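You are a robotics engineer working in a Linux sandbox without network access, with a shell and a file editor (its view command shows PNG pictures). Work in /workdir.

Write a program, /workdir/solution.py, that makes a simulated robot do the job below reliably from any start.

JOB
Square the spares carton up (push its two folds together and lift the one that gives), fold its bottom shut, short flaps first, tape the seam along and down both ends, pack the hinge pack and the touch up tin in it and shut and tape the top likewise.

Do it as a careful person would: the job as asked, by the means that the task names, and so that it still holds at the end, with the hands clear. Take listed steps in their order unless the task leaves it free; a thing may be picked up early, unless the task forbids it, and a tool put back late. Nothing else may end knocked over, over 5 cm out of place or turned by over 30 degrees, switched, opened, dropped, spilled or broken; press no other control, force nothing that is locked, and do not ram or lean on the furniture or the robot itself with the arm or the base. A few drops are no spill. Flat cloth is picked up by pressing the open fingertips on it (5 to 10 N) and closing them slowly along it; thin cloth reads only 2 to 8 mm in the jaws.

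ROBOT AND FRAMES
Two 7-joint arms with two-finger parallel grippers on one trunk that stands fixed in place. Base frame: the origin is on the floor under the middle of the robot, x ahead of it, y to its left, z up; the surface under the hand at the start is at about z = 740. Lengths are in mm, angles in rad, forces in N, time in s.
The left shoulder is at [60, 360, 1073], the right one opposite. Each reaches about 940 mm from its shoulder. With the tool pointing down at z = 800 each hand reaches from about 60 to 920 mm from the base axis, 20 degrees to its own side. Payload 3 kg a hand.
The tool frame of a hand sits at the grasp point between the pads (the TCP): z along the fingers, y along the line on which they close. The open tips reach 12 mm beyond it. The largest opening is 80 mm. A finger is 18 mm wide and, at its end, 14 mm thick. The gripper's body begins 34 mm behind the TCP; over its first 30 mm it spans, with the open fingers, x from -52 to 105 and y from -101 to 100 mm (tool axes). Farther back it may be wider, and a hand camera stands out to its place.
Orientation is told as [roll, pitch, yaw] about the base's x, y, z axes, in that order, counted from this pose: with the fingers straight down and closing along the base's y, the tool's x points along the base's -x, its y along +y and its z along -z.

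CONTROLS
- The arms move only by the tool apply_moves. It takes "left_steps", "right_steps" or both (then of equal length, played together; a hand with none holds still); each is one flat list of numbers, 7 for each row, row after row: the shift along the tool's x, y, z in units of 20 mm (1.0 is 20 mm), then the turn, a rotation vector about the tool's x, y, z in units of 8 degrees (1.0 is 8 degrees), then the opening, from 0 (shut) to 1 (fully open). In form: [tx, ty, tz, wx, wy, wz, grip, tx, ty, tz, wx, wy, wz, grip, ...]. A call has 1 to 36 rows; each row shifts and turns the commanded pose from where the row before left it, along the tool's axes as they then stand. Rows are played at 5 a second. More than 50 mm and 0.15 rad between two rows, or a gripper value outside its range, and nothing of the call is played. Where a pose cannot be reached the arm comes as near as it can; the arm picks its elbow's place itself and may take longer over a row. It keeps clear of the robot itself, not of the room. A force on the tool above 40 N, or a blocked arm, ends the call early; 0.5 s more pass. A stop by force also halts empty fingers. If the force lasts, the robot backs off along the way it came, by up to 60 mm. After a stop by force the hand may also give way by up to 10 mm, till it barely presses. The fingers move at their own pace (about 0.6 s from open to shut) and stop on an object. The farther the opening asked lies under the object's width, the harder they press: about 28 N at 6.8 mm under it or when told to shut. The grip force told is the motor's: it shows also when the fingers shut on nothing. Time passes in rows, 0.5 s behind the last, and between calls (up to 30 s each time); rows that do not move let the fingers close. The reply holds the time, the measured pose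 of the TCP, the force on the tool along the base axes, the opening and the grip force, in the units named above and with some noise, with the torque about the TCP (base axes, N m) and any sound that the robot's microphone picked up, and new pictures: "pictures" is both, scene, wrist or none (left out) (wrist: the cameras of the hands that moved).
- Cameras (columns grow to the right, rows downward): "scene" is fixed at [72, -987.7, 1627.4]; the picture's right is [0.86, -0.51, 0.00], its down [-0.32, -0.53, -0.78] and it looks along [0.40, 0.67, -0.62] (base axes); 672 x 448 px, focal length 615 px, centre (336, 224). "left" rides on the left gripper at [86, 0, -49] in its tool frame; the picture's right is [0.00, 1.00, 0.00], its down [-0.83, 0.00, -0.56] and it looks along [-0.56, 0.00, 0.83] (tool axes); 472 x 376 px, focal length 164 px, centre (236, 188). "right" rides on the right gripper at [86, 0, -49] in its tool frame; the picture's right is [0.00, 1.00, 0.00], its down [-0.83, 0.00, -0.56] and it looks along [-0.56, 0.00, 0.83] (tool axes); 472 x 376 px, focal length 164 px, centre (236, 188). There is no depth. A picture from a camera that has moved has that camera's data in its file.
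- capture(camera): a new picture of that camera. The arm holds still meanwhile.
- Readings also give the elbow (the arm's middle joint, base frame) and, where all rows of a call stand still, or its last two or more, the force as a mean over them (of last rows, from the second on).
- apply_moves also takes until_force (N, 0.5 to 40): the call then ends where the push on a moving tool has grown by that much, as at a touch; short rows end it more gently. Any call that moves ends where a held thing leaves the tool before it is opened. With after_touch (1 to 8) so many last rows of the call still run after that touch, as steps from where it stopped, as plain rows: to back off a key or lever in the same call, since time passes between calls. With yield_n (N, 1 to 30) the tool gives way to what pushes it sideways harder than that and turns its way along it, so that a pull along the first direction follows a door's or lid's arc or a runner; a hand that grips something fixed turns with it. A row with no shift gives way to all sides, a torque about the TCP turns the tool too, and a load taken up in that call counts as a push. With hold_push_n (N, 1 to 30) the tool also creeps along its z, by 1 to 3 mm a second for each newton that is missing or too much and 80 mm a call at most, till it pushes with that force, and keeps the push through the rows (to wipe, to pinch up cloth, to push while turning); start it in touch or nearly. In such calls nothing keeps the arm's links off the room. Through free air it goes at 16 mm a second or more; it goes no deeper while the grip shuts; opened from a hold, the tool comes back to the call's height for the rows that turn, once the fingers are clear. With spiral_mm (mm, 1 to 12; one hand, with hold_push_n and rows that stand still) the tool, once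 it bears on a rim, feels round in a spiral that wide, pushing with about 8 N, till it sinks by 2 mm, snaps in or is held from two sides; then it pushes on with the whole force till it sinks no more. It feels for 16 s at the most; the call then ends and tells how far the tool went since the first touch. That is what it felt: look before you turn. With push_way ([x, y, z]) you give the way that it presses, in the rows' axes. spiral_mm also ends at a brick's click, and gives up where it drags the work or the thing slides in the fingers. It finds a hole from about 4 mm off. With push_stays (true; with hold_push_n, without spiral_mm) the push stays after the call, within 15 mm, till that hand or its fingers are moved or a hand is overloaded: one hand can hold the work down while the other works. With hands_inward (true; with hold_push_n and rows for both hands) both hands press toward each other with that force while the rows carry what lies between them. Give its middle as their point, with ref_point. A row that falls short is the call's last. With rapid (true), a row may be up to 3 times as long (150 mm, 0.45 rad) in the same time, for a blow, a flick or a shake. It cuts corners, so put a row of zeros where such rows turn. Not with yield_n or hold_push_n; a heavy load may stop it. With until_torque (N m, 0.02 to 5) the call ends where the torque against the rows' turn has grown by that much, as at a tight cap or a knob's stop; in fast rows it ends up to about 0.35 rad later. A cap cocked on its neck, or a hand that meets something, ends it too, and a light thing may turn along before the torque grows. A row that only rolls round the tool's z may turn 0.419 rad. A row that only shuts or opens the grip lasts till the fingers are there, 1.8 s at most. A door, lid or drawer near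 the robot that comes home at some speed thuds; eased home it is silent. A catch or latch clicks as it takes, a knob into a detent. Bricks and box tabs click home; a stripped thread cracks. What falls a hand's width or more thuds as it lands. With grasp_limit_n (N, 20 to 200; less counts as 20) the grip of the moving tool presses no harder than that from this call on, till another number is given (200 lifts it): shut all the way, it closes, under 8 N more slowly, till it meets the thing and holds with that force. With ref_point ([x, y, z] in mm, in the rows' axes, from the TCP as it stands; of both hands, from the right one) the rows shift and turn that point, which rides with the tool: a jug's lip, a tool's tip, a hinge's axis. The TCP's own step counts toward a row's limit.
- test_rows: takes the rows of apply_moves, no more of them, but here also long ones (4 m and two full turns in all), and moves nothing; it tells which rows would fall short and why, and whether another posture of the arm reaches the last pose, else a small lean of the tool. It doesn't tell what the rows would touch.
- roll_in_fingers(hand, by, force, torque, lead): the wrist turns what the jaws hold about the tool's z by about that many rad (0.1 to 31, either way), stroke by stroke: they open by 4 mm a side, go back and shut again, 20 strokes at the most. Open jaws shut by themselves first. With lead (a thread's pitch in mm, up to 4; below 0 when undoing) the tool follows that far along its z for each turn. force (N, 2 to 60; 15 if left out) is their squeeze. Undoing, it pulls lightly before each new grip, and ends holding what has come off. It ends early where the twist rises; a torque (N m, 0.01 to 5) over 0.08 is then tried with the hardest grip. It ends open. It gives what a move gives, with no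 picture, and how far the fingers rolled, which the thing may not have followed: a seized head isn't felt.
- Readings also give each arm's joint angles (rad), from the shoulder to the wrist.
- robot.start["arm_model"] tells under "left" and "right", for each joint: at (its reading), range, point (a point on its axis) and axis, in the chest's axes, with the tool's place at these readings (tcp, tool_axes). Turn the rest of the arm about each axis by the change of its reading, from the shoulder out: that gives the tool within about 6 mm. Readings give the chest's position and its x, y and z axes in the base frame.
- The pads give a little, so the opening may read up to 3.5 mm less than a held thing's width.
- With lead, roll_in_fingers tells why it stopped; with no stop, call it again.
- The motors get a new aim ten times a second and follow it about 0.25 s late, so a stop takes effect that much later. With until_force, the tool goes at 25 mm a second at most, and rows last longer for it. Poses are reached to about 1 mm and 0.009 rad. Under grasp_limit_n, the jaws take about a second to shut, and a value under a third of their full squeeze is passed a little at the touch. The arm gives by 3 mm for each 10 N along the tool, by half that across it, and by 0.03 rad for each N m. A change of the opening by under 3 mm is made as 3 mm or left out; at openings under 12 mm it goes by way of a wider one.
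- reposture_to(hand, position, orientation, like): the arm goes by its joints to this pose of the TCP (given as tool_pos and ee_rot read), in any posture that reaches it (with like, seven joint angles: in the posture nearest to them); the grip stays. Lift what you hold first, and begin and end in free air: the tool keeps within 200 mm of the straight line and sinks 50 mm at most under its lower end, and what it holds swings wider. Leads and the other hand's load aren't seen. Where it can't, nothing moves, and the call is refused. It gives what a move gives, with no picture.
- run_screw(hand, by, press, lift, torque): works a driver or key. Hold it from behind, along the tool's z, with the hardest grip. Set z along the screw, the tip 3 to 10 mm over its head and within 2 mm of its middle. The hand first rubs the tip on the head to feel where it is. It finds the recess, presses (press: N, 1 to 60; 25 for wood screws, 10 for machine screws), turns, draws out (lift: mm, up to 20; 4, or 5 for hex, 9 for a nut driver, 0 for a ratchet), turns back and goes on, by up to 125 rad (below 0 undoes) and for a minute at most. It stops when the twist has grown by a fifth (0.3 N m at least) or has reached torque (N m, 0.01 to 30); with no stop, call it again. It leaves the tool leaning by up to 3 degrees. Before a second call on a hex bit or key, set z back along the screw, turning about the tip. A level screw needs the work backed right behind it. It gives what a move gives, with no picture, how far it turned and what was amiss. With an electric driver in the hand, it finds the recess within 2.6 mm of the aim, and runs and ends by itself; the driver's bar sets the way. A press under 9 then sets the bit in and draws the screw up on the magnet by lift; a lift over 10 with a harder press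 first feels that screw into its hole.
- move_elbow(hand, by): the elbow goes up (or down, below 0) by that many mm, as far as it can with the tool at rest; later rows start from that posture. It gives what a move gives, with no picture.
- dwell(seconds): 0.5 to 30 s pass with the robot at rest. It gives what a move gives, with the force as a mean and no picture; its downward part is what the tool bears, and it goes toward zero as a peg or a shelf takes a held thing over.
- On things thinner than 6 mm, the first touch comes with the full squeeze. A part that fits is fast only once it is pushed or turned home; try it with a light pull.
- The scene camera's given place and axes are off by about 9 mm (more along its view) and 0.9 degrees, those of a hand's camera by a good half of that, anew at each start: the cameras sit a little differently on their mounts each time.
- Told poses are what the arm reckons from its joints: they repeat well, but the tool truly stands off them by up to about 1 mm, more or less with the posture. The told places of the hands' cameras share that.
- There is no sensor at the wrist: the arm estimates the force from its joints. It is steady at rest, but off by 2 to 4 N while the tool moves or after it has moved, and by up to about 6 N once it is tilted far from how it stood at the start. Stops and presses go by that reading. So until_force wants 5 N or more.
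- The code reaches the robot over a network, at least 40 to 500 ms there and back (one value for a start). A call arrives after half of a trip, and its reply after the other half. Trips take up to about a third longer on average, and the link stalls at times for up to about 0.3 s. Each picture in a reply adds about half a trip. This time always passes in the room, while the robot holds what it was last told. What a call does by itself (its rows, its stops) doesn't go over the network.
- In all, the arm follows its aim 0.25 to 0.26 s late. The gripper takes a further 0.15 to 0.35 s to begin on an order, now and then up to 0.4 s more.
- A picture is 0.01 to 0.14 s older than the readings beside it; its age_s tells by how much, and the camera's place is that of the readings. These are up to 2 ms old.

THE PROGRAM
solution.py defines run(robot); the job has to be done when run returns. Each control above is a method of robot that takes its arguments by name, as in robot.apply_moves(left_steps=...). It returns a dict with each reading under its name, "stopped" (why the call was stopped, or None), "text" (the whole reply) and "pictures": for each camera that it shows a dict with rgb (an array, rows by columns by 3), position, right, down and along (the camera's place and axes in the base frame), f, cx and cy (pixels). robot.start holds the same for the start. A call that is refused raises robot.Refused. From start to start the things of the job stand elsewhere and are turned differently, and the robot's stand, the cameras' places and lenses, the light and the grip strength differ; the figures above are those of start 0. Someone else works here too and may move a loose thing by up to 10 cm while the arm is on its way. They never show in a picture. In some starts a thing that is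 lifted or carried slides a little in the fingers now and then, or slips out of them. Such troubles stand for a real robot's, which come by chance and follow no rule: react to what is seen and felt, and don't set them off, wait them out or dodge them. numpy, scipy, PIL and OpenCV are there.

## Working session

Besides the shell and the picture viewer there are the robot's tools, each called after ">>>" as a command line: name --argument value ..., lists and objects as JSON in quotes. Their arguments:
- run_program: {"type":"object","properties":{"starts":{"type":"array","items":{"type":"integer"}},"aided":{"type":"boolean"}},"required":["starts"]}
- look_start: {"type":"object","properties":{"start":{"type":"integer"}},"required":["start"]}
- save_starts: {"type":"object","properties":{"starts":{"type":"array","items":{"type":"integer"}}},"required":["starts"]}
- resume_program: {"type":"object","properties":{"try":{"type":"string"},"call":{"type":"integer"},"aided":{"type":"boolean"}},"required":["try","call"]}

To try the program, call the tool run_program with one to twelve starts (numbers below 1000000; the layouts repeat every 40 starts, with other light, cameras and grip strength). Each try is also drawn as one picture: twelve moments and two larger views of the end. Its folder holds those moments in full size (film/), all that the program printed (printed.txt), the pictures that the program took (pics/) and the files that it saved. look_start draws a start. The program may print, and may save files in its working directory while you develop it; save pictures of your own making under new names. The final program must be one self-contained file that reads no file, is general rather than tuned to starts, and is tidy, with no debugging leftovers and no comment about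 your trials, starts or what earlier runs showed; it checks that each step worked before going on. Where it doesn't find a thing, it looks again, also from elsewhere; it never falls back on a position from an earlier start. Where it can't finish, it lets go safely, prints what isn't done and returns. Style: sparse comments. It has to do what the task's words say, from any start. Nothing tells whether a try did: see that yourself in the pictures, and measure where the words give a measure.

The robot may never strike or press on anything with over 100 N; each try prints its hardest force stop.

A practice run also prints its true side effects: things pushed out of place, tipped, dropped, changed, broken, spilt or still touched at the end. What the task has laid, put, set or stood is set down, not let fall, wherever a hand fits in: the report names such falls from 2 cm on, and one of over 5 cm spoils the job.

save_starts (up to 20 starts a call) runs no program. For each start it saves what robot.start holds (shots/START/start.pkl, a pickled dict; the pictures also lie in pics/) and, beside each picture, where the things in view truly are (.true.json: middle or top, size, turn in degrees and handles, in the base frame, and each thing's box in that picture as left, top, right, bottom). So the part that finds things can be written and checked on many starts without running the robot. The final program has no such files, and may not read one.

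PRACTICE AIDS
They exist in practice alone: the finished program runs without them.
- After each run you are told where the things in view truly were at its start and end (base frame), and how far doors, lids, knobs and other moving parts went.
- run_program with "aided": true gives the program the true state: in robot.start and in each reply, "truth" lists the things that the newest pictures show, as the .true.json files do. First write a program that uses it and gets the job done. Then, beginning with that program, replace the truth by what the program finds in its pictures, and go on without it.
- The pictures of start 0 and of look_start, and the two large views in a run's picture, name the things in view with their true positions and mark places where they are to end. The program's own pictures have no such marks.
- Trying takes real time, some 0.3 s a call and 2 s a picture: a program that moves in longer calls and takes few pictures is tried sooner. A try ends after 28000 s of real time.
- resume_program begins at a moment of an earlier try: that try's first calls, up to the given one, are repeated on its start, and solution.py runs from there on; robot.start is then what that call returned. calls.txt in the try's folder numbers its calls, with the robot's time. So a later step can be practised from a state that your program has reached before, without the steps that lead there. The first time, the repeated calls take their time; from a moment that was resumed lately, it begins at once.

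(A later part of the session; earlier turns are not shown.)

```bash
cd /workdir && cat src/c_eyes.py src/d_arms.py src/e_site.py
```

```text
# ---------------------------------------------------------------- seeing

FOUND, SURE = 0.5, 0.75


def sample(image, points):
    flat = points.reshape(-1, 2).astype(np.float32)
    rows = -(-len(flat) // 1024)
    grid = np.resize(flat, (rows, 1024, 2))
    values = cv2.remap(image, grid, None, cv2.INTER_LINEAR)
    return values.reshape(rows * 1024, -1)[:len(flat)].reshape(points.shape[:-1] + image.shape[2:])


def chroma(rgb):
    logs = np.log(cv2.GaussianBlur(rgb, (0, 0), 0.8) + 6)
    return logs[..., 0] - logs[..., 1], logs[..., 1] - logs[..., 2]


def fill(image, points, value):
    hull = cv2.convexHull(np.round(np.clip(points, -4000, 4000) * 16).astype(np.int32))
    cv2.fillConvexPoly(image, hull, value, shift=4)


class Camera:
    """What is learnt about one hand's camera: how it sits, and the table's tint in it."""

    SPREAD = {"dx": 3.0, "dy": 3.0, "dz": 5.0, "rx": 0.35, "ry": 0.35, "rz": 0.35}

    def __init__(self):
        self.dx = self.dy = self.dz = self.rx = self.ry = self.rz = 0.0
        self.tint = None


class View:
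    def __init__(self, camera, picture, hand_solids):
        self.camera, self.rgb = camera, picture["rgb"].astype(np.float32)
        self.place = vec(*picture["position"])
        self.axes = np.array([picture["right"], picture["down"], picture["along"]])
        self.focus, self.centre = picture["f"], vec(picture["cx"], picture["cy"]) - 0.5
        self.clear = np.zeros(self.rgb.shape[:2], np.float32)
        self.clear[2:-2, 2:-2] = 1
        for corners in hand_solids:
            fill(self.clear, self.project(corners), 0)

    def project(self, points):
        c = self.camera
        rx, ry, rz = np.radians([c.rx, c.ry, c.rz])
        local = ((points - self.place) @ self.axes.T - (c.dx, c.dy, c.dz)) @ [[1, -rz, ry], [rz, 1, -rx], [-ry, rx, 1]]
        return self.centre + self.focus * local[..., :2] / np.maximum(local[..., 2:], 1)

    def colours(self):
        a, b = (channel - tint for channel, tint in zip(chroma(self.rgb), self.camera.tint))
        yellowish = ramp(b - a, 0.0, 0.12) * ramp(b, 0.15, 0.28)
        a = np.where(self.rgb[..., 0] > 245, np.maximum(a, 0.35 * ramp(b, 0, 0.08)), a)
        warm = ramp(a, 0.12, 0.26)
        yellow = warm * yellowish
        purple = warm * ramp(b, -0.12, -0.24)
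        table = ramp(np.hypot(a, 0.6 * b), 0.13, 0.06)
        card = warm * ramp(b, 0.0, 0.08) * ramp(b - a, 0.2, 0.08)
        blue = ramp(b, -0.14, -0.28) * ramp(a, 0.25, 0.1)
        glare = warm * ramp(self.rgb[..., 0], 190, 230)
        colours = {"table": table, "card": card, "blue": blue, "pack": np.maximum(yellow, purple),
                   "orange": np.maximum(ramp(a, 0.2, 0.4) * ramp(b, 0.12, 0.28), glare),
                   "tin": (1 - table) * ramp(a, 0.34, 0.26) * ramp(b, 0.1, 0.02) * ramp(b, -0.35, -0.25)}
        return {name: share.astype(np.float32) for name, share in colours.items()}

    def outline(self, solids):
        """Points on the outline: (corner, next corner, fraction, outward normal, part) of each."""
        pixels = [self.project(corners) for _, corners in solids]
        starts = np.cumsum([0] + [len(p) for p in pixels])
        rings = [start + cv2.convexHull(p.astype(np.float32), returnPoints=False)[:, 0]
                 for start, p in zip(starts, pixels)]
        pixels = np.concatenate(pixels)
        first, second = np.concatenate(rings), np.concatenate([np.roll(ring, -1) for ring in rings])
        part = np.repeat(np.arange(len(rings)), [len(ring) for ring in rings])
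        run = pixels[second] - pixels[first]
        length = np.linalg.norm(run, axis=1) + 1e-9
        normal = np.c_[run[:, 1], -run[:, 0]] / length[:, None]
        way = np.r_[0, np.cumsum(np.minimum(length, 400))]
        edge, fraction = np.divmod(np.interp(np.arange(1, way[-1], 3), way, np.arange(len(way))), 1)
        edge = edge.astype(int)
        outside = pixels[first[edge]] + fraction[:, None] * run[edge] + 0.3 * normal[edge]
        keep = np.ones(len(edge), bool)
        colour = np.array([str(name) for name, _ in solids])
        hides = (colour[part[edge], None] == colour) | (colour == "None")
        for probe in (outside, outside + 2.5 * normal[edge]):
            beyond = probe @ normal.T - (normal * pixels[first]).sum(1)
            within = np.maximum.reduceat(beyond, np.searchsorted(part, np.arange(len(rings))), axis=1) < 0
            keep &= ~(within & hides).any(1)
        keep &= (colour[part[edge]] != "None") & (sample(self.clear, outside) > 0.99)
        edge = edge[keep]
        return first[edge], second[edge], fraction[keep, None], normal[edge], colour[part[edge]]

    def edges(self, points, normal, colour, reach):
        """How far along each normal the colour ends, and how plainly."""
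        steps = np.arange(-reach - 3, reach + 4)
        lines = points[:, None] + steps[:, None] * normal[:, None]
        share = np.zeros(lines.shape[:2])
        for name in set(colour):
            share[colour == name] = sample(self.colours[name], lines[colour == name])
        share = share - 0.5 * sample(self.colours["table"], lines)
        windows = np.lib.stride_tricks.sliding_window_view
        drop = windows(share, 7, axis=1) @ vec(1, 1, 1, 0, -1, -1, -1) / 4.5
        drop *= windows(sample(self.clear, lines), 7, axis=1).min(2)
        best = np.argmax(drop * (1 - 0.3 * np.abs(steps[3:-3]) / reach), axis=1)
        offset, plain = steps[3:-3][best], ramp(drop[np.arange(len(best)), best], 0.25, 0.6)
        fine = np.linspace(-2.5, 2.5, 11)
        rgb = sample(self.rgb, points[:, None] + (offset[:, None] + fine)[..., None] * normal[:, None])
        span = rgb[:, 0] - rgb[:, -1]
        inner = np.einsum("nkc,nc->nk", rgb - rgb[:, -1:], span) / ((span ** 2).sum(1)[:, None] + 1)
        return offset - 2.75 + 0.5 * np.clip(inner, 0, 1).sum(1), plain


def fit(things, figures, views, reaches=(14, 8, 4, 2, 2)):
    """Adjusts figures, as (owner, name, spread), till the outlines of things lie on those seen.

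    Returns, for each thing, the share of its outline that was found in place.
    """
    def corners():
        return [np.concatenate([c for _, c in thing.solids()]) for thing in things]

    def misfit(points):
        return np.concatenate([((view.project(points[k][i]) * (1 - s) + view.project(points[k][j]) * s - found)
                                * normal).sum(1) for k, view, i, j, s, normal, found in matches])

    def assign(values):
        for (owner, name, _), value in zip(figures, values):
            setattr(owner, name, float(value))

    prior = values = vec(*[getattr(owner, name) for owner, name, _ in figures])
    stiffness = np.diag([1 / spread ** 2 for _, _, spread in figures])
    for reach in reaches:
        matches, plain, labels, points = [], [], [], corners()
        for k, thing in enumerate(things):
            solids = thing.solids()
            for view in views:
                i, j, s, normal, colour = view.outline(solids)
                if len(i):
                    pixels = view.project(points[k][i]) * (1 - s) + view.project(points[k][j]) * s
                    offset, plainness = view.edges(pixels, normal, colour, reach)
                    matches.append((k, view, i, j, s, normal, pixels + offset[:, None] * normal))
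                    plain.extend(plainness)
                    labels.extend(colour)
        if not matches:
            return [0.0] * len(things)
        error, slopes = misfit(points), []
        for step, (owner, _, _) in zip(0.1 * np.eye(len(values)), figures):
            assign(values + step)
            slopes.append((misfit(corners() if owner in things else points) - error) / 0.1)
        slopes, plain, labels = map(np.array, (slopes, plain, labels))
        change, rest = np.zeros(len(values)), error
        for scale in (reach, reach / 2, reach / 3, reach / 3):
            weighted = slopes * plain / (1 + (rest / scale) ** 2) ** 2
            change = -np.linalg.solve(weighted @ slopes.T + stiffness, weighted @ error + stiffness @ (values - prior))
            rest = error + change @ slopes
        values = values + change
        assign(values)
    good = (np.abs(rest) < 1.5) & (plain > 0.3)
    return [min(good[labels == colour].sum() / (5 + (labels == colour).sum()) for colour, _ in thing.shape() if colour)
            for thing in things]


class Plan:
    """Maps of the table as seen from above; rows run along x, columns along y."""

    CELL = 5.0
    POINTS = np.dstack(np.meshgrid(np.arange(350, 1080, CELL), np.arange(-850, 700, CELL), [TABLE], indexing="ij"))

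    def __init__(self, views):
        self.views = views

    def share(self, colour, height):
        total, count = 0.0, 0.1
        for view in self.views:
            pixels = view.project(self.POINTS + height * Z)
            total, count = total + sample(view.colours[colour] * view.clear, pixels), count + sample(view.clear, pixels)
        return total / count

    @classmethod
    def cells(cls, points):
        return (points - cls.POINTS[0, 0])[..., 1::-1] / cls.CELL

    @classmethod
    def covered(cls, solids, margin=0.0):
        image = np.zeros(cls.POINTS.shape[:2], np.uint8)
        for corners in solids:
            fill(image, cls.cells(corners), 1)
        return cls.room(image == 0) <= margin

    @classmethod
    def room(cls, free):
        """Distance to the nearest place that is not free; below zero inside of such places."""
        inside, outside = (cv2.distanceTransform(m.astype(np.uint8), cv2.DIST_L2, 5) for m in (free, ~free))
        return np.clip(inside - outside, -200, 200) * cls.CELL

    @classmethod
    def stamp(cls, solids, yaw=0.0):
        image = np.zeros((101, 101), np.uint8)
        for corners in solids:
            fill(image, (corners @ rot(Z, yaw).T)[:, 1::-1] / cls.CELL + 50, 1)
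        return image

    @classmethod
    def distance(cls, place):
        return np.linalg.norm((cls.POINTS - place)[..., :2], axis=2)

    def likely_places(self, thing, count=4):
        parts = [part for part in thing.shape() if part[0]]
        if len({colour for colour, _ in parts}) == 1:
            parts = [(parts[0][0], np.concatenate([corners for _, corners in parts]))]
        yaws = np.arange(0, thing.period, 7.5)
        scores = np.zeros((len(yaws),) + self.POINTS.shape[:2])
        for colour, corners in parts:
            height = 0.9 * corners[:, 2].max()
            own = self.share(colour, height)
            around = self.share("table", height) - own
            for score, yaw in zip(scores, yaws):
                foot = self.stamp([corners], yaw)
                rim = cv2.dilate(foot, np.ones((9, 9))) - foot
                score += cv2.filter2D(own, -1, foot / foot.sum()) + cv2.filter2D(around, -1, rim / rim.sum()) / 2
        scores[:, np.min([self.distance(view.place) for view in self.views], axis=0) > 350] = -1
        for turned in itertools.islice(itertools.cycle((25, 360)), 2 * count):
            turn, row, column = np.unravel_index(np.argmax(scores), scores.shape)
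            place = self.POINTS[row, column]
            yield {"x": place[0], "y": place[1], "yaw": thing.yaw + wrap(yaws[turn] - thing.yaw, thing.period)}
            alike = np.abs(wrap(yaws - yaws[turn], thing.period)) < turned
            scores[alike[:, None, None] & (self.distance(place) < 40)] = -1


def pose_figures(thing, **others):
    return [(thing, name, spread) for name, spread in {"x": 50, "y": 50, "yaw": 20, **others}.items()]


def locate(thing, views, guesses=(), **others):
    """Fits the thing as it is expected, else as in the guesses, else wherever it might be. Returns how well it fits."""
    before, results = dict(vars(thing)), []

    def elsewhere():
        for guess in ({}, *guesses):
            vars(thing).update({**before, **guess})
            yield from [{**guess, **place} for place in Plan(views).likely_places(thing)]

    for trials in ([{}], guesses, elsewhere()):
        for trial in trials:
            vars(thing).update({**before, **trial})
            results.append((fit([thing], pose_figures(thing, **others), views)[0], dict(vars(thing))))
        quality, found = max(results, key=lambda result: result[0])
        if quality >= SURE:
            break
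    vars(thing).update(found if quality >= FOUND else before)
    return quality


def learn_tint(camera, views):
    spots = block(np.arange(480, 900, 8), np.arange(-500, 500, 8), [TABLE])
    tints = []
    for view in views:
        pixels = view.project(spots)
        tints.append(sample(np.dstack(chroma(view.rgb)), pixels)[sample(view.clear, pixels) > 0.99])
    tints = np.concatenate(tints)
    camera.tint = np.median(tints[tints[:, 0] < np.median(tints[:, 0])], axis=0)
    for _ in range(3):
        camera.tint = np.median(tints[np.linalg.norm(tints - camera.tint, axis=1) < 0.08], axis=0)


def slots_show(carton, views):
    """How dark the flat carton is where the slots between its upper flaps should be."""
    spots = np.array([[carton.at(-30 + aside, end * out, 11) for aside in (-14, -2, 0, 2, 14)]
                      for end in (1, -1) for out in range(56, 110, 6)])
    total = 0.0
    for view in views:
        pixels = view.project(spots)
        light = sample(view.rgb, pixels).sum(2) + 1
        dip = 1 - light[:, 1:4].min(1) / light[:, [0, 4]].min(1)
        total += dip @ (sample(view.clear * view.colours["card"], pixels)[:, [0, 4]].min(1))
    return total


# ---------------------------------------------------------------- moving

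SHOULDERS = {"left": vec(60, 360, 1073), "right": vec(60, -360, 1073)}
REACH, WRIST = 780, 210


def pointing_down(yaw):
    return rot(Z, yaw) @ DOWN


def inward(tilt):
    """A hand on the +y side, its fingers leaning from straight down toward -y, its camera on the outside."""
    return rot(X, -tilt) @ pointing_down(-90)


def tip_at(point, axes, opening, tip=(0, 0, 0)):
    """The waypoint that brings tip, given in the tool's frame, to point."""
    return point - axes @ vec(*tip), axes, opening


def placed(origin, yaw, waypoint):
    point, axes, opening = waypoint
    return origin + rot(Z, yaw) @ point, rot(Z, yaw) @ axes, opening


def from_shoulder(hand, point):
    outward = (point - SHOULDERS[hand]) * (1, 1, 0)
    return np.linalg.norm(outward), outward / np.linalg.norm(outward)


def within_reach(hand, point):
    """The nearest point that a hand which points down gets to."""
    distance, outward = from_shoulder(hand, point)
    return point - outward * max(0, distance - REACH)


def leaning_out(hand, point, axes):
    """Leans the fingers outward as far as it takes to reach the point, mostly about the line on which they close."""
    distance, outward = from_shoulder(hand, point)
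    lean = np.interp(distance - REACH, (5, 46, 75, 96, 110), (0, 10, 20, 30, 40))
    hinge = axes.T @ np.cross(outward, Z)
    favoured = hinge * (1, 4, 0)
    return axes @ Rotation.from_rotvec(lean * favoured / (hinge @ favoured), degrees=True).as_matrix()


class Arms:
    """Moves the hands through waypoints, each a position, the tool's axes and an opening."""

    def __init__(self, robot):
        self.robot, self.reply = robot, robot.start
        self.aim = {hand: (*self.pose(hand), 1.0) for hand in HANDS}
        self.heard, self.trail = [], []

    def pose(self, hand):
        axes = Rotation.from_euler("xyz", self.reply[hand + "_ee_rot"]).as_matrix() @ DOWN
        return vec(*self.reply[hand + "_tool_pos"]), axes

    def force(self, hand):
        return vec(*self.reply[hand + "_wrist_force"])

    def width(self, hand):
        return self.reply[hand + "_gripper_width"]

    def holding(self, hand):
        return self.aim[hand][2] == 0 and self.width(hand) > 1.2 and self.reply[hand + "_grasp_force"] > 5

    def solids(self, hand):
        point, axes = self.pose(hand)
        half = self.width(hand) / 2
        finger = np.r_[block((-12, 12), (half - 5, half + 18), [15]), block((-14, 14), (half + 8, half + 50), [-34])]
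        body = block((-30, 26), (-101, 101), (-80, -31))
        return [corners @ axes.T + point for corners in (finger, finger * (1, -1, 1), body)]

    def rows(self, paths, step, turn):
        aim = dict(self.aim)
        for waypoints in zip(*paths.values()):
            goals = dict(zip(paths, waypoints))
            shift = {hand: goals[hand][0] - aim[hand][0] for hand in goals}
            spin = {hand: Rotation.from_matrix(aim[hand][1].T @ goals[hand][1]).as_rotvec() for hand in goals}
            count = int(max(max(np.linalg.norm(shift[hand]) / step, np.degrees(np.linalg.norm(spin[hand])) / turn)
                            for hand in goals) - 1e-6) + 1
            for _ in range(count):
                row = {}
                for hand, (_, _, opening) in goals.items():
                    point, axes, _ = aim[hand]
                    row[hand] = [*(axes.T @ shift[hand] / count / 20), *(np.degrees(spin[hand]) / count / 8), opening]
                    turned = axes @ Rotation.from_rotvec(spin[hand] / count).as_matrix()
                    aim[hand] = point + shift[hand] / count, turned, opening
                yield row, dict(aim)

    def settle(self, hands):
        self.aim = {**self.aim, **{hand: (*self.pose(hand), self.aim[hand][2]) for hand in hands}}

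    def move(self, left=None, right=None, step=40.0, turn=7.5, slack=12.0, pictures="none", **options):
        """Returns False if it ended at a touch that was asked for. A pose may be missed by slack."""
        paths = {hand: path for hand, path in zip(HANDS, (left, right)) if path}
        rows, restarts = list(self.rows(paths, step, turn)), 0
        while rows:
            steps = {hand + "_steps": [float(value) for row, _ in rows[:36] for value in row[hand]] for hand in paths}
            self.reply = self.robot.apply_moves(**steps, **options, pictures="none" if rows[36:] else pictures)
            text, stop = self.reply["text"], self.reply["stopped"] or ""
            self.heard += re.findall(r"\w+", " ".join(re.findall(r"heard: (.*)", text)))
            ended = [int(row) for row in re.findall(r"(?:stopped in|out of reach.*?) rows? (\d+)", text)]
            played = min(len(rows), 36, *ended)
            self.trail += [self.aim] + [aim for _, aim in rows[:played - 1]]
            self.aim, rows = rows[played - 1][1], rows[played:]
            short = max(np.linalg.norm(self.pose(hand)[0] - self.aim[hand][0]) for hand in paths)
            if stop or ended:
                ahead = [aim for _, aim in rows]
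                ahead = [self.aim] + ahead if stop else ahead[restarts:] or ahead[-1:]
                restarts += 1
                self.settle(HANDS if "force" in stop else [hand for hand in paths if stop or hand + " hand" in text])
                rows = list(self.rows({hand: [aim[hand] for aim in ahead] for hand in paths}, 40, 7.5))
            if any(self.aim[hand][2] == 0 and not self.holding(hand) for hand in HANDS):
                raise Trouble("the hand is empty")
            if "as much as was asked" in stop:
                return False
            if stop and "left the tool" not in stop:
                raise Blocked(stop)
            if restarts > 8 or (ended and not stop and short > slack):
                raise Blocked("a pose is out of reach")
        return True

    def retrace(self):
        """Goes back the way the hands came, which also undoes a grasp."""
        self.move(**{hand: [aim[hand] for aim in self.trail[::-1]] for hand in HANDS}, slack=np.inf)

    def back_off(self, hands):
        """Lets go, draws the fingers back along their length and lifts the hands."""
        paths = {}
        for hand in hands:
            point, axes, opening = self.aim[hand]
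            behind = point - 60 * axes[:, 2] * (point[2] < TABLE + 270)
            above = behind + Z * np.clip(TABLE + 300 - behind[2], 0, 200)
            paths[hand] = [(place, axes, opening or 0.85) for place in (point, point, point, point, behind, above)]
        self.move(**paths, step=15, slack=np.inf)

    def look_from(self, **waypoints):
        self.move(**{hand: [waypoint] * 2 for hand, waypoint in waypoints.items()}, slack=np.inf, pictures="wrist")
        self.settle(waypoints)
        return {hand: self.reply["pictures"][hand] for hand in waypoints}

    def shift(self, step=40.0, **moves):
        shifts = {hand: moves.pop(hand) for hand in HANDS if hand in moves}
        paths = {hand: [(self.aim[hand][0] + by, *self.aim[hand][1:])] for hand, by in shifts.items()}
        return self.move(step=step, **paths, **moves)

    def grip(self, hand, opening, **options):
        self.move(**{hand: [(*self.aim[hand][:2], opening)]}, **options)
        if opening:
            self.trail.clear()

    def opposed(self, origin, yaw, path, **options):
        """The left hand follows path about origin, the right hand the same path half a turn round."""
        return self.move(left=[placed(origin, yaw, waypoint) for waypoint in path],
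                         right=[placed(origin, yaw + 180, waypoint) for waypoint in path], **options)


# ---------------------------------------------------------------- room on the table

class Site:
    """Chooses where the carton is turned, squared and worked on, and where the contents wait."""

    FINGERS = [block((-12, 12), (-58, 58), [0])]
    BODY = [block((-31, 31), (-101, 101), [0]), block((-109, 52), (-20, 20), [0])]

    def __init__(self, views, carton, gun, contents):
        plan = Plan(views)
        shares = np.percentile(plan.share("table", 0)[:, np.abs(Plan.POINTS[0, :, 1]) < 450], 70, axis=1)
        front = Plan.POINTS[np.argmax(shares > 0.5), 0, 0]
        solid = (plan.share("table", 2) < 0.3) & (plan.share("table", 12) < 0.3)
        solid &= ~Plan.covered([c for thing in (carton, *contents) for _, c in thing.solids()], 12)
        solid = cv2.morphologyEx(solid.astype(np.uint8), cv2.MORPH_OPEN, np.ones((3, 3), np.uint8)) > 0
        self.bare = ~solid & ~Plan.covered([corners for _, corners in gun.solids()])
        self.standing = ~self.bare & (Plan.POINTS[..., 0] > front + 10)
        self.tall = self.standing & (plan.share("table", 62) < 0.3)

        gun_side = max(corners[:, 1].max() for _, corners in gun.solids())
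        self.bench = vec(max(595, front + 80), max(-35, gun_side + 245), TABLE)
        self.squaring = vec(630, max(-100, gun_side + 295), TABLE)

        flat = block((-170, 170), (-118, 118), [0])
        turning = [flat @ rot(Z, -90 + share * wrap(carton.yaw + 90)).T for share in np.linspace(1, 0, 25)]
        sweep = cv2.dilate(Plan.stamp(turning), np.ones((7, 7), np.uint8)).astype(np.float32)
        cost = 20 * cv2.filter2D(self.standing.astype(np.float32), -1, sweep) + 1000 * (Plan.POINTS[..., 0] < max(550, front + 65))
        cost += Plan.distance(carton.at()) + 1.1 * Plan.distance(self.squaring)
        for hand, side in zip(HANDS, (1, -1)):
            cost += 1000 * (Plan.distance(SHOULDERS[hand] - (55, 78 * side, 0)) > REACH - 30)
        self.pivot = Plan.POINTS[np.unravel_index(np.argmin(cost), cost.shape)]

        ways = [np.r_[turning[0] + carton.at(), turning[0] + self.pivot],
                np.r_[turning[-1] + self.pivot, turning[-1] + self.squaring]]
        self.needed = Plan.covered(ways + [corners + self.pivot for corners in turning], 15) | Plan.covered([
            self.squaring + block((-125, 125), (-250, 250), [0]), self.squaring + block((-40, 40), (-325, 325), [0]),
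            self.bench + block((-300, 195), (-200, 200), [0]), self.bench + block((-55, 95), (-250, 250), [0])])

    def hand_room(self, yaw, neighbour, leaning):
        """How far a hand that points down at this yaw stays from other things, for each place."""
        low = self.standing | Plan.covered([corners for _, corners in neighbour.solids()])
        return np.minimum(cv2.erode(Plan.room(~low), Plan.stamp(self.FINGERS, yaw)),
                          cv2.erode(Plan.room(~(low if leaning else self.tall)), Plan.stamp(self.BODY, yaw)))

    def best_yaw(self, thing, neighbour):
        cell, leaning = tuple(np.round(Plan.cells(thing.at())).astype(int)[::-1]), self.far_off(thing)
        return max(range(-40, 0, 15) if leaning else range(-160, 21, 15),
                   key=lambda yaw: min(self.hand_room(yaw, neighbour, leaning)[cell], 20) - abs(yaw + 70 - 45 * leaning) / 20)

    def in_the_way(self, thing):
        return (self.needed & Plan.covered([corners for _, corners in thing.solids()])).any()

    @staticmethod
    def far_off(thing):
        return from_shoulder("left", thing.at())[0] > REACH + 12

    def waiting_place(self, thing, neighbour, hold):
        """Where to set the thing aside, and the yaw of the hand there."""
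        wrist = (hold[0] - WRIST * hold[1][:, 2]) * (1, 1, 0)
        other = Plan.covered([corners for _, corners in neighbour.solids()], 20)
        room = Plan.room(self.bare & ~self.needed & ~other)
        options = []
        for yaw in (-135, -90, -45, 0):
            own = cv2.erode(room, Plan.stamp([corners for _, corners in thing.shape()], yaw + 90))
            merit = np.minimum(own, self.hand_room(yaw, neighbour, self.far_off(thing)))
            merit = np.minimum(merit, 22) - Plan.distance(thing.at()) / 40
            stretch = np.maximum(Plan.distance(SHOULDERS["left"]), Plan.distance(SHOULDERS["left"] - rot(Z, yaw) @ wrist) + 15)
            merit[(stretch > REACH) | (Plan.POINTS[..., 1] < self.bench[1])] = -np.inf
            cell = np.unravel_index(np.argmax(merit), merit.shape)
            options.append((merit[cell], yaw, Plan.POINTS[cell]))
        _, yaw, place = max(options, key=lambda option: option[0])
        return place, yaw
```

```bash
cd /workdir && sed -n 1,380p src/f_job.py
```

```text
# ---------------------------------------------------------------- the job

LEADING_EDGE = (-9, 0, 12)
TRAILING_EDGE = (9, 0, 12)
GENTLE, HARDEST = 20, 200

# Where the roller's axle stands as it presses the tape on, from the middle of the seam.
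FAR_END = [(115, 0, up) for up in (-43, -27, -8)]
SEAM = [(ahead, 0, 14) for ahead in (89, 75, 58, 42, 25, 8, -8, -25, -42, -58, -75, -90)]
NEAR_END = [(-115, 0, up) for up in (-4, -24, -41)]


class Worker:
    """Looks for the things, and picks them up and puts them down."""

    SURVEY = ((560, 420, 1080, 0), (520, 180, 1050, 0), (600, 130, 1080, 90), (700, 200, 1020, 160), (650, 380, 1060, 90))
    SECOND_SURVEY = ((520, 480, 1120, 60), (480, 250, 1130, 20), (660, 150, 1110, 70))

    def __init__(self, robot):
        self.arms = Arms(robot)
        self.cameras = {hand: Camera() for hand in HANDS}
        self.carton, self.pack, self.tin, self.gun = Carton(), hinge_pack(), touch_up_tin(), Gun()
        self.site = self.gun_home = self.gun_grasp = self.gun_width = None

    def views(self, **waypoints):
        pictures = self.arms.look_from(**waypoints)
        return [View(self.cameras[hand], picture, self.arms.solids(hand)) for hand, picture in pictures.items()]

    def look_round(self, poses):
        return [view for x, y, z, yaw in poses for view in self.views(left=(vec(x, y, z), pointing_down(-yaw), 1),
                                                                      right=(vec(x, -y, z), pointing_down(yaw), 1))]

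    def survey(self):
        views = self.look_round(self.SURVEY)
        try:
            self.find_things(views)
        except Trouble:
            self.find_things(views + self.look_round(self.SECOND_SURVEY))

    def find_things(self, views):
        """Also learns how the cameras sit on their mounts, from the known sizes of the things."""
        mounts = []
        for camera in self.cameras.values():
            vars(camera).update(vars(Camera()))
            learn_tint(camera, [view for view in views if view.camera is camera])
            mounts += [(camera, name, spread) for name, spread in Camera.SPREAD.items()]
        carton = self.carton
        vars(carton).update(next(Plan(views).likely_places(carton)))
        if fit([carton], pose_figures(carton) + mounts, views)[0] < FOUND:
            raise Trouble("the flat carton was not found")
        as_found = slots_show(carton, views)
        carton.yaw += 180
        if slots_show(carton, views) < as_found:
            carton.yaw -= 180
        fit([carton], pose_figures(carton) + mounts, views)
        things = [carton, self.pack, self.tin, self.gun]
        for thing in things[1:]:
            if locate(thing, views) < FOUND:
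                raise Trouble(f"the {thing.name} was not found")
        fit(things, [figure for thing in things for figure in pose_figures(thing)] + mounts, views, (3, 2, 2))
        self.site = Site(views, carton, self.gun, (self.pack, self.tin))

    def free_hands(self):
        return HANDS[:1] if self.arms.holding("right") else HANDS

    def see_carton(self, guesses, **others):
        height = max(corners[:, 2].max() for _, corners in self.carton.solids()) - TABLE
        above = self.carton.at(z=240 + 0.45 * height)
        for aside, apart, yaw in ((vec(0, 0, 0), 125, 0), (vec(-70, 0, 30), 170, 30), (vec(20, 0, 60), 230, -20)):
            poses = {hand: (within_reach(hand, above + aside + side * apart * Y), pointing_down(side * (yaw - 90)), 1)
                     for hand, side in zip(self.free_hands(), (1, -1))}
            if locate(self.carton, self.views(**poses), guesses, **others) >= FOUND:
                return
        raise Trouble("the carton was not found")

    def resting(self, hand):
        side = 1 if hand == "left" else -1
        return self.site.bench + vec(-35, 300 * side, 320), pointing_down(-90 * side), 1

    def search(self, hand, thing):
        """Looks from high up, then over the whole table, for a thing that may lie in any way."""
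        side = 1 if hand == "left" else -1
        guesses = [{"rest": rest, "z": z} for rest in thing.rests for z in (0, 2 * Carton.CARD)]
        above = within_reach(hand, vec(thing.x, thing.y, TABLE + 270))
        self.arms.move(**{free: [self.resting(free)] for free in self.free_hands()})
        views = [view for yaw in (-90, 0) for view in self.views(**{hand: (above, pointing_down(side * yaw), 1)})]
        if locate(thing, views, guesses) < FOUND and locate(thing, self.look_round(self.SURVEY), guesses) < FOUND:
            raise Trouble(f"the {thing.name} was not found")

    def hover(self, hand, thing, grasp):
        """Follows the thing till it is seen to lie under the hand; grasp() gives the pose to take it in."""
        for turn in (0, 25, -25, 0):
            point, axes = grasp()
            quality = locate(thing, self.views(**{hand: (point + 130 * Z, axes @ rot(Z, turn), 1)}))
            moved = np.linalg.norm(grasp()[0] - point)
            if quality >= FOUND and moved < 12:
                return grasp()
            if moved > 120:
                break
        raise Trouble(f"the {thing.name} is not where it was")

    def has_moved(self, hand, thing, waypoint):
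        seen = copy.copy(thing)
        locate(seen, self.views(**{hand: waypoint}))
        return np.linalg.norm(seen.at() - thing.at()) > 10

    def grasp_yaw(self, thing):
        if thing is self.pack or thing.rest != "base":
            return wrap(thing.yaw - 20, 180) - 70
        return self.site.best_yaw(thing, self.pack)

    def grasp_of(self, thing):
        axes, (_, length, height) = pointing_down(self.grasp_yaw(thing)), thing.size()
        distance, outward = from_shoulder("left", thing.at())
        nearer = np.clip((distance - REACH - 50) / 2, 0, length / 2 - 28) * (outward @ axes[:, 0])
        point = thing.at(z=min(height, 52 if thing.rest == "base" else 44)) + (6 * (thing is self.pack) - nearer) * axes[:, 0]
        return point, leaning_out("left", point, axes)

    def pick(self, thing):
        """Lifts the pack or the tin with the left hand; returns the hand's pose about the thing's foot, at yaw zero."""
        arms = self.arms
        point, axes = self.grasp_of(thing)
        overhead = within_reach("left", vec(*point[:2], arms.aim["left"][0][2]))
        arms.move(left=[(overhead, axes, 1)], right=[self.resting("right")])
        point, axes = self.hover("left", thing, lambda: self.grasp_of(thing))
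        arms.move(left=[(point + up * Z, axes, 1) for up in (130, 40)], step=25)
        if not arms.move(left=[(point, axes, 1)], step=5, until_force=14):
            raise Trouble(f"something is in the way of the {thing.name}")
        arms.grip("left", 0, grasp_limit_n=GENTLE)
        if abs(arms.width("left") - thing.size()[0]) > 4 or self.has_moved("left", thing, arms.aim["left"]):
            raise Trouble(f"the {thing.name} sits badly in the hand")
        arms.shift(left=15 * Z, step=4)
        return placed(0, -self.grasp_yaw(thing), (point - thing.at(), axes, 0))

    def set_aside(self, thing):
        arms = self.arms
        hold = self.pick(thing)
        place, yaw = self.site.waiting_place(thing, self.pack if thing is self.tin else self.tin, hold)
        arms.shift(left=55 * Z, step=15)
        arms.move(left=[placed(place + up * Z, yaw, hold) for up in (70, 15)], step=20)
        arms.shift(left=-15 * Z, step=2, until_force=6)
        arms.grip("left", 1)
        arms.shift(left=40 * Z, step=20)
        thing.x, thing.y, thing.z, thing.yaw = place[0], place[1], 0, yaw + 90
        self.hover("left", thing, lambda: self.grasp_of(thing))

    def gun_raised(self, gun, share, up=0.0, opening=0.0):
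        """Turns the gun toward upright on its nose, which would droop in the fingers if lifted flat."""
        turn = Gun.attitude(gun.heading() * (1 - share) - 25 * share, 25 * share, 60 * share)
        distance, outward = from_shoulder("right", gun.at())
        nearer = max(0, distance + 145 - REACH) * min(1, 2 * share)
        nose = gun.at(*Gun.ROLLER[:2], up + 12 * np.hypot(*turn[2, :2])) - nearer * outward
        return nose + turn @ (self.gun_grasp - Gun.ROLLER * (1, 1, 0)), turn @ DOWN, opening

    def gun_carried(self, gun):
        point, axes, opening = self.gun_raised(gun, 1, 30)
        return vec(self.site.bench[0], *point[1:]), axes, opening

    def hover_over_gun(self):
        self.hover("right", self.gun, lambda: (self.gun.at(90, 0, 45), pointing_down(self.gun.heading())))

    def take_gun(self, gun):
        arms = self.arms
        arms.move(right=[(self.resting("right")[0], pointing_down(45), 1)])
        self.hover_over_gun()
        self.gun_grasp = vec(60, 0, 28)
        if self.has_moved("right", gun, self.gun_raised(gun, 0, 55, 1)):
            raise Trouble("the tape gun is not where it was")
        if not arms.move(right=[self.gun_raised(gun, 0, 0, 0.6)], step=5, until_force=14):
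            raise Trouble("something is in the way of the tape gun")
        arms.grip("right", 0, grasp_limit_n=HARDEST)
        self.gun_grasp = rot(Z, -gun.yaw) @ (arms.pose("right")[0] - gun.at()) * (1, 0, 1)
        self.gun_width = arms.width("right")
        if abs(self.gun_width - 22) > 3:
            arms.grip("right", 0.6)
            raise Trouble("the tape gun sits badly in the hand")
        self.gun_home = self.gun_home or copy.copy(gun)
        arms.move(right=[self.gun_raised(gun, share) for share in np.linspace(0.07, 1, 14)])
        arms.move(right=[self.gun_raised(gun, 1, 25), self.gun_carried(gun)], step=15)

    def put_gun_back(self, gun):
        arms, home = self.arms, self.gun_home
        arms.move(right=[self.gun_carried(home), self.gun_raised(home, 1, 25)], step=25)
        arms.move(right=[self.gun_raised(home, share, 1) for share in np.linspace(1, 0, 15) ** 1.5], step=10)
        arms.grip("right", 0.6)
        arms.shift(right=70 * Z, step=25)
        vars(gun).update(vars(home))
        self.hover_over_gun()
        if np.linalg.norm(gun.at(100) - home.at(100)) < 30 and abs(wrap(gun.yaw - home.yaw)) < 18:
            self.gun_home = None
        arms.move(right=[self.resting("right")])

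    def turn_gun_over(self, gun):
        """Drags a fallen gun back to its place and rolls it a quarter turn toward its side plate."""
        arms, home = self.arms, self.gun_home or gun
        corners = np.concatenate([corners for _, corners in gun.parts()]) - Gun.ROLL
        start = vec(*gun.at(*gun.rests[gun.rest] @ Gun.ROLL)[:2], gun.heading(), *Gun.LEANS[gun.rest])
        finish = vec(*home.at(130, 55)[:2], -30, *Gun.TIPPED[gun.rest])

        def handle(dragged, rolled, back=0, opening=0):
            x, y, *angles = start + (finish - start) * (dragged, dragged, dragged, rolled, rolled)
            turn = Gun.attitude(*angles)
            point = vec(x, y, TABLE - min(corners @ turn[2])) + turn @ (vec(30, 0, 29) - Gun.ROLL)
            return tip_at(point, turn @ rot(X, -start[4]) @ DOWN, opening, back * Z)

        arms.move(right=[(self.resting("right")[0], pointing_down(45), 1), handle(0, 0, 200, 0.7), handle(0, 0, 50, 0.7)])
        if not arms.move(right=[handle(0, 0, 0, 0.7)], step=5, until_force=14):
            raise Trouble("something is in the way of the tape gun")
        arms.grip("right", 0, grasp_limit_n=HARDEST)
        shares = np.linspace(0, 1, 16)
        arms.move(right=[handle(share, 0, 2) for share in shares] + [handle(1, share) for share in shares], step=15)
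        arms.grip("right", 1)
        arms.move(right=[handle(1, 1, 60, 1)], step=8)
        arms.shift(right=170 * Z)
        gun.x, gun.y = finish[:2]
        self.search("right", gun)


class Job(Worker):
    def __init__(self, robot):
        super().__init__(robot)
        self.waiting = [self.pack, self.tin]
        self.stuck = {"bottom": set(), "top": set()}

    def slide_flat(self):
        """Presses on the flat carton and slides it toward where it can be squared."""
        carton = self.carton
        turn = wrap(-90 - carton.yaw)
        shift = (self.site.pivot if abs(turn) > 8 else self.site.squaring) - carton.at()
        turn = np.clip(turn, -70, 70) if np.linalg.norm(shift) < 30 else 0

        def pressing(hand, share, height, out=95):
            yaw = (share - 0.5) * turn + 180 * (hand == "right")
            return placed(carton.at(z=height) + share * shift, yaw, (out * Y, inward(0), 0.6))

        able = [hand for hand in HANDS if np.allclose(within_reach(hand, pressing(hand, 0, 0)[0]), pressing(hand, 0, 0)[0])]
        hands, out = (HANDS, 95) if len(able) == 2 else (["left" if carton.y > 0 else "right"], 0)

        def go(stages, step):
            self.arms.move(**{hand: [pressing(hand, *stage, out) if hand in hands else self.resting(hand) for stage in stages]
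                              for hand in HANDS}, step=step)

        go([(0, 100), (0, 40)], 40)
        go([(0, 20)], 5)
        go([(share, 20) for share in np.linspace(0.1, 1, 10)], 8)
        go([(1, 60)], 15)
        carton.x, carton.y, carton.yaw = carton.x + shift[0], carton.y + shift[1], carton.yaw + turn

    def square(self):
        """Pushes the folds together, lifts the right one and takes it past upright, as the card springs back."""
        arms, carton = self.arms, self.carton
        origin, yaw = carton.at(-100 - 70 * cos(carton.corner)), carton.yaw + 90

        def folds(*stages):
            return {"left": [placed(origin, yaw, tip_at(left, inward(tilt), 0.3, LEADING_EDGE))
                             for left, tilt, _ in stages],
                    "right": [placed(origin, yaw, tip_at(right, rot(Z, 180) @ inward(8), 0.3, LEADING_EDGE))
                              for _, _, right in stages]}

        def flat(squeeze, left_up=0, right_up=0):
            return vec(0, -squeeze, 3 + left_up), 8, vec(0, squeeze - 340, 9 + right_up)

        def opened(corner, gap=0, up=0):
            tilt, squeeze = np.clip(corner - 50, 8, 32), np.interp(corner, (22, 35, 50), (6, 3, 2)) - gap
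            return (vec(0, -squeeze, 3.5 + up + max(0, 18 * sin(tilt) - 2.5)), tilt,
                    vec(0, squeeze - 200 - 140 * cos(corner), 3.5 + up + 140 * sin(corner)))

        def lift_fold():
            arms.move(**folds(flat(-10, 90, 90), flat(-10, 15, 15)))
            for squeeze in (9.5, 12, 14.5):
                arms.move(**folds(flat(-10), flat(-5)), step=5)
                idle = arms.force("left") - arms.force("right")
                arms.move(**folds(flat(squeeze)), step=2)
                arms.move(**folds(flat(squeeze, 0, 12)), step=3)
                if (arms.force("left") - arms.force("right") - idle)[1] > 14:
                    return arms.shift(right=vec(0, 2, 24), step=3)
                arms.move(**folds(flat(-10, 0, 15)), step=6)
            raise Trouble("the fold does not lift")

        if carton.corner < Carton.FLAT:
            lift_fold()
            point, axes = arms.pose("left")
            origin[1] = (point + axes @ LEADING_EDGE)[1]
        else:
            arms.move(**folds(opened(carton.corner, 25, 130), opened(carton.corner, 15)), step=25)
        corners = [corner for corner in (22, 26, *range(30, 111, 5), 105, 100, 95, 90) if corner > carton.corner - 3]
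        arms.move(**folds(*map(opened, corners)), step=6)
        arms.shift(right=vec(0, -15, 15), step=3)
        arms.shift(left=vec(0, 30, 80), right=vec(0, -60, 20), step=10)
        arms.shift(left=vec(0, 0, 100), right=vec(0, 0, 50))
        carton.corner = 80
        carton.x, carton.y, _ = origin + rot(Z, yaw) @ vec(0, -112, 0)

    def tip_up(self, flap, depth):
        """Pinches the level upper flap at flap and stands the carton up over its far edge, on the bench."""
        arms, carton = self.arms, self.carton
        askew = wrap(carton.yaw, 90)
        ahead = rot(Z, askew) @ X
        edge = carton.at() + ahead * max(((corners - carton.at()) @ ahead).max() for _, corners in carton.solids())
        level = rot(Y, -90) @ inward(0)
        offset = rot(Z, -askew) @ (flap - edge)

        def rolled(angle):
            pivot = edge + (self.site.bench - depth / 2 * X - edge) * angle / 90 + min(angle, 90 - angle, 6) * Z
            return placed(pivot, askew * (1 - angle / 90), (rot(Y, angle) @ offset, rot(Y, angle) @ level, 0))

        arms.move(left=[(flap + vec(-70, 20, 80), inward(0), 0.7)], right=[self.resting("right")])
        arms.move(left=[placed(flap, askew, (-55 * X, level, 0.7))])
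        arms.shift(left=55 * ahead, step=14)
        arms.grip("left", 0, grasp_limit_n=GENTLE)
        arms.move(left=[rolled(angle) for angle in range(5, 91, 5)])
        arms.grip("left", 0.5)
        arms.shift(left=60 * Z)
        carton.x, carton.y, _ = self.site.bench
        carton.yaw -= askew

    def stand_on_top_flaps(self):
        carton = self.carton
        self.tip_up(carton.at(70 * cos(carton.corner), -102, 5.25 + 140 * sin(carton.corner)), 145)
        carton.rest = "top"

    def rim(self):
        """The middle of the upper short creases, and the turn that takes the base's y along the seam."""
        return self.carton.middle() + Carton.SHORT_HINGE * Z, wrap(self.carton.yaw + 90, 180)

    def fold_short_flaps(self, end):
        def finger(out, up, tilt=77):
            return tip_at(vec(0, out, up), inward(tilt), 0.6, TRAILING_EDGE)

        def folding(angle, radius):
            return finger(101.75 - radius * sin(angle) + 2 * cos(angle), radius * cos(angle) + 2 * sin(angle))

        arms, rim = self.arms, self.rim()
        arms.opposed(*rim, [finger(150, 120, 20), finger(125, 45)])
        arms.opposed(*rim, [folding(*stage) for stage in ((-8, 42), (10, 42), (30, 42), (50, 40), (70, 38), (90, 36))], step=6)
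        arms.opposed(*rim, [finger(66, 20), finger(72, 50), finger(125, 60)], step=10)
        arms.opposed(*rim, [finger(150, 120, 20)])
        vars(self.carton).update({"corner": 89, end + "_short": 45})

    def fold_long_flaps(self, end):
        """One finger of each hand holds a short flap down while the other draws a long flap in over it."""
        def inner(out, up, roll=0, opening=1.0, tilt=77, aside=0):
            return tip_at(vec(aside, out, up), inward(tilt) @ rot(Z, roll), opening, (9, -40 * opening - 14, 12))

        arms, rim = self.arms, self.rim()
        arms.opposed(*rim, [inner(150, 120, tilt=20), inner(125, 55, aside=8)])
        arms.opposed(*rim, [inner(77, 45, aside=8), inner(77, 30), inner(70, 14), inner(67, -2), inner(67, -2, 20)], step=6)
        closing = np.linspace(1, 0.2, 21)
        arms.opposed(*rim, [inner(67, -2, np.interp(o, (0.6, 0.75, 0.9, 1), (45, 42, 35, 20)), o) for o in closing], step=1.5)
        arms.opposed(*rim, [inner(67, -2, 45, o) for o in np.linspace(0.25, 0.8, 9)], step=1.5)
        arms.opposed(*rim, [inner(67, 20, 45, 0.8), inner(125, 25, 45, 0.8)], step=7)
        arms.opposed(*rim, [inner(150, 120, tilt=20, aside=-50)])
        vars(self.carton).update({"corner": 90, end + "_short": 88, end + "_long": 33, "long_skew": 0})

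    def crease_long_flaps(self, end):
        def outer(out, aside, up, roll, tilt=77):
            return tip_at(vec(aside, out, up), inward(tilt) @ rot(Z, roll), 1, (9, 40, 12))

        arms, rim = self.arms, self.rim()
        arms.opposed(*rim, [outer(150, 48, 120, 0, 20), outer(125, 48, 75, -25)])
        arms.opposed(*rim, [outer(72, 48, 75, -25)], step=15)
        arms.opposed(*rim, [outer(72, 46, 40, -25), outer(72, 42, 22, -20), outer(72, 40, 4, 0)], step=5)
        arms.opposed(*rim, [outer(72, 40, 80, 0)], step=8)
        arms.opposed(*rim, [outer(150, 40, 120, 0, 20)])
        vars(self.carton).update({end + "_long": 42, "long_skew": 0})
        self.carton.creased += (end,)

    def turn_seam_ahead(self):
        """Turns the carton between the hands till the seam points at the robot, or as far as they reach."""
        arms, carton = self.arms, self.carton
        start, askew = self.rim()[0] - 30 * Z, wrap(carton.yaw, 90)
        finish = vec(*self.site.bench[:2], start[2])
        reachable = 90 if finish[0] < 600 else 55
        across = abs(wrap(carton.yaw, 180)) > 45
        wall, turn = (100, reachable if finish[1] < 0 else -reachable) if across else (70, 0)

        def ends(*stages):
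            return {hand: [placed(start + (finish - start) * min(1, 4 * share), askew + (turn - askew) * share + half_turn,
                                  tip_at(vec(0, wall + gap, up), inward(15), 0.9, LEADING_EDGE)) for share, gap, up in stages]
                    for hand, half_turn in zip(HANDS, (0, 180))}
```

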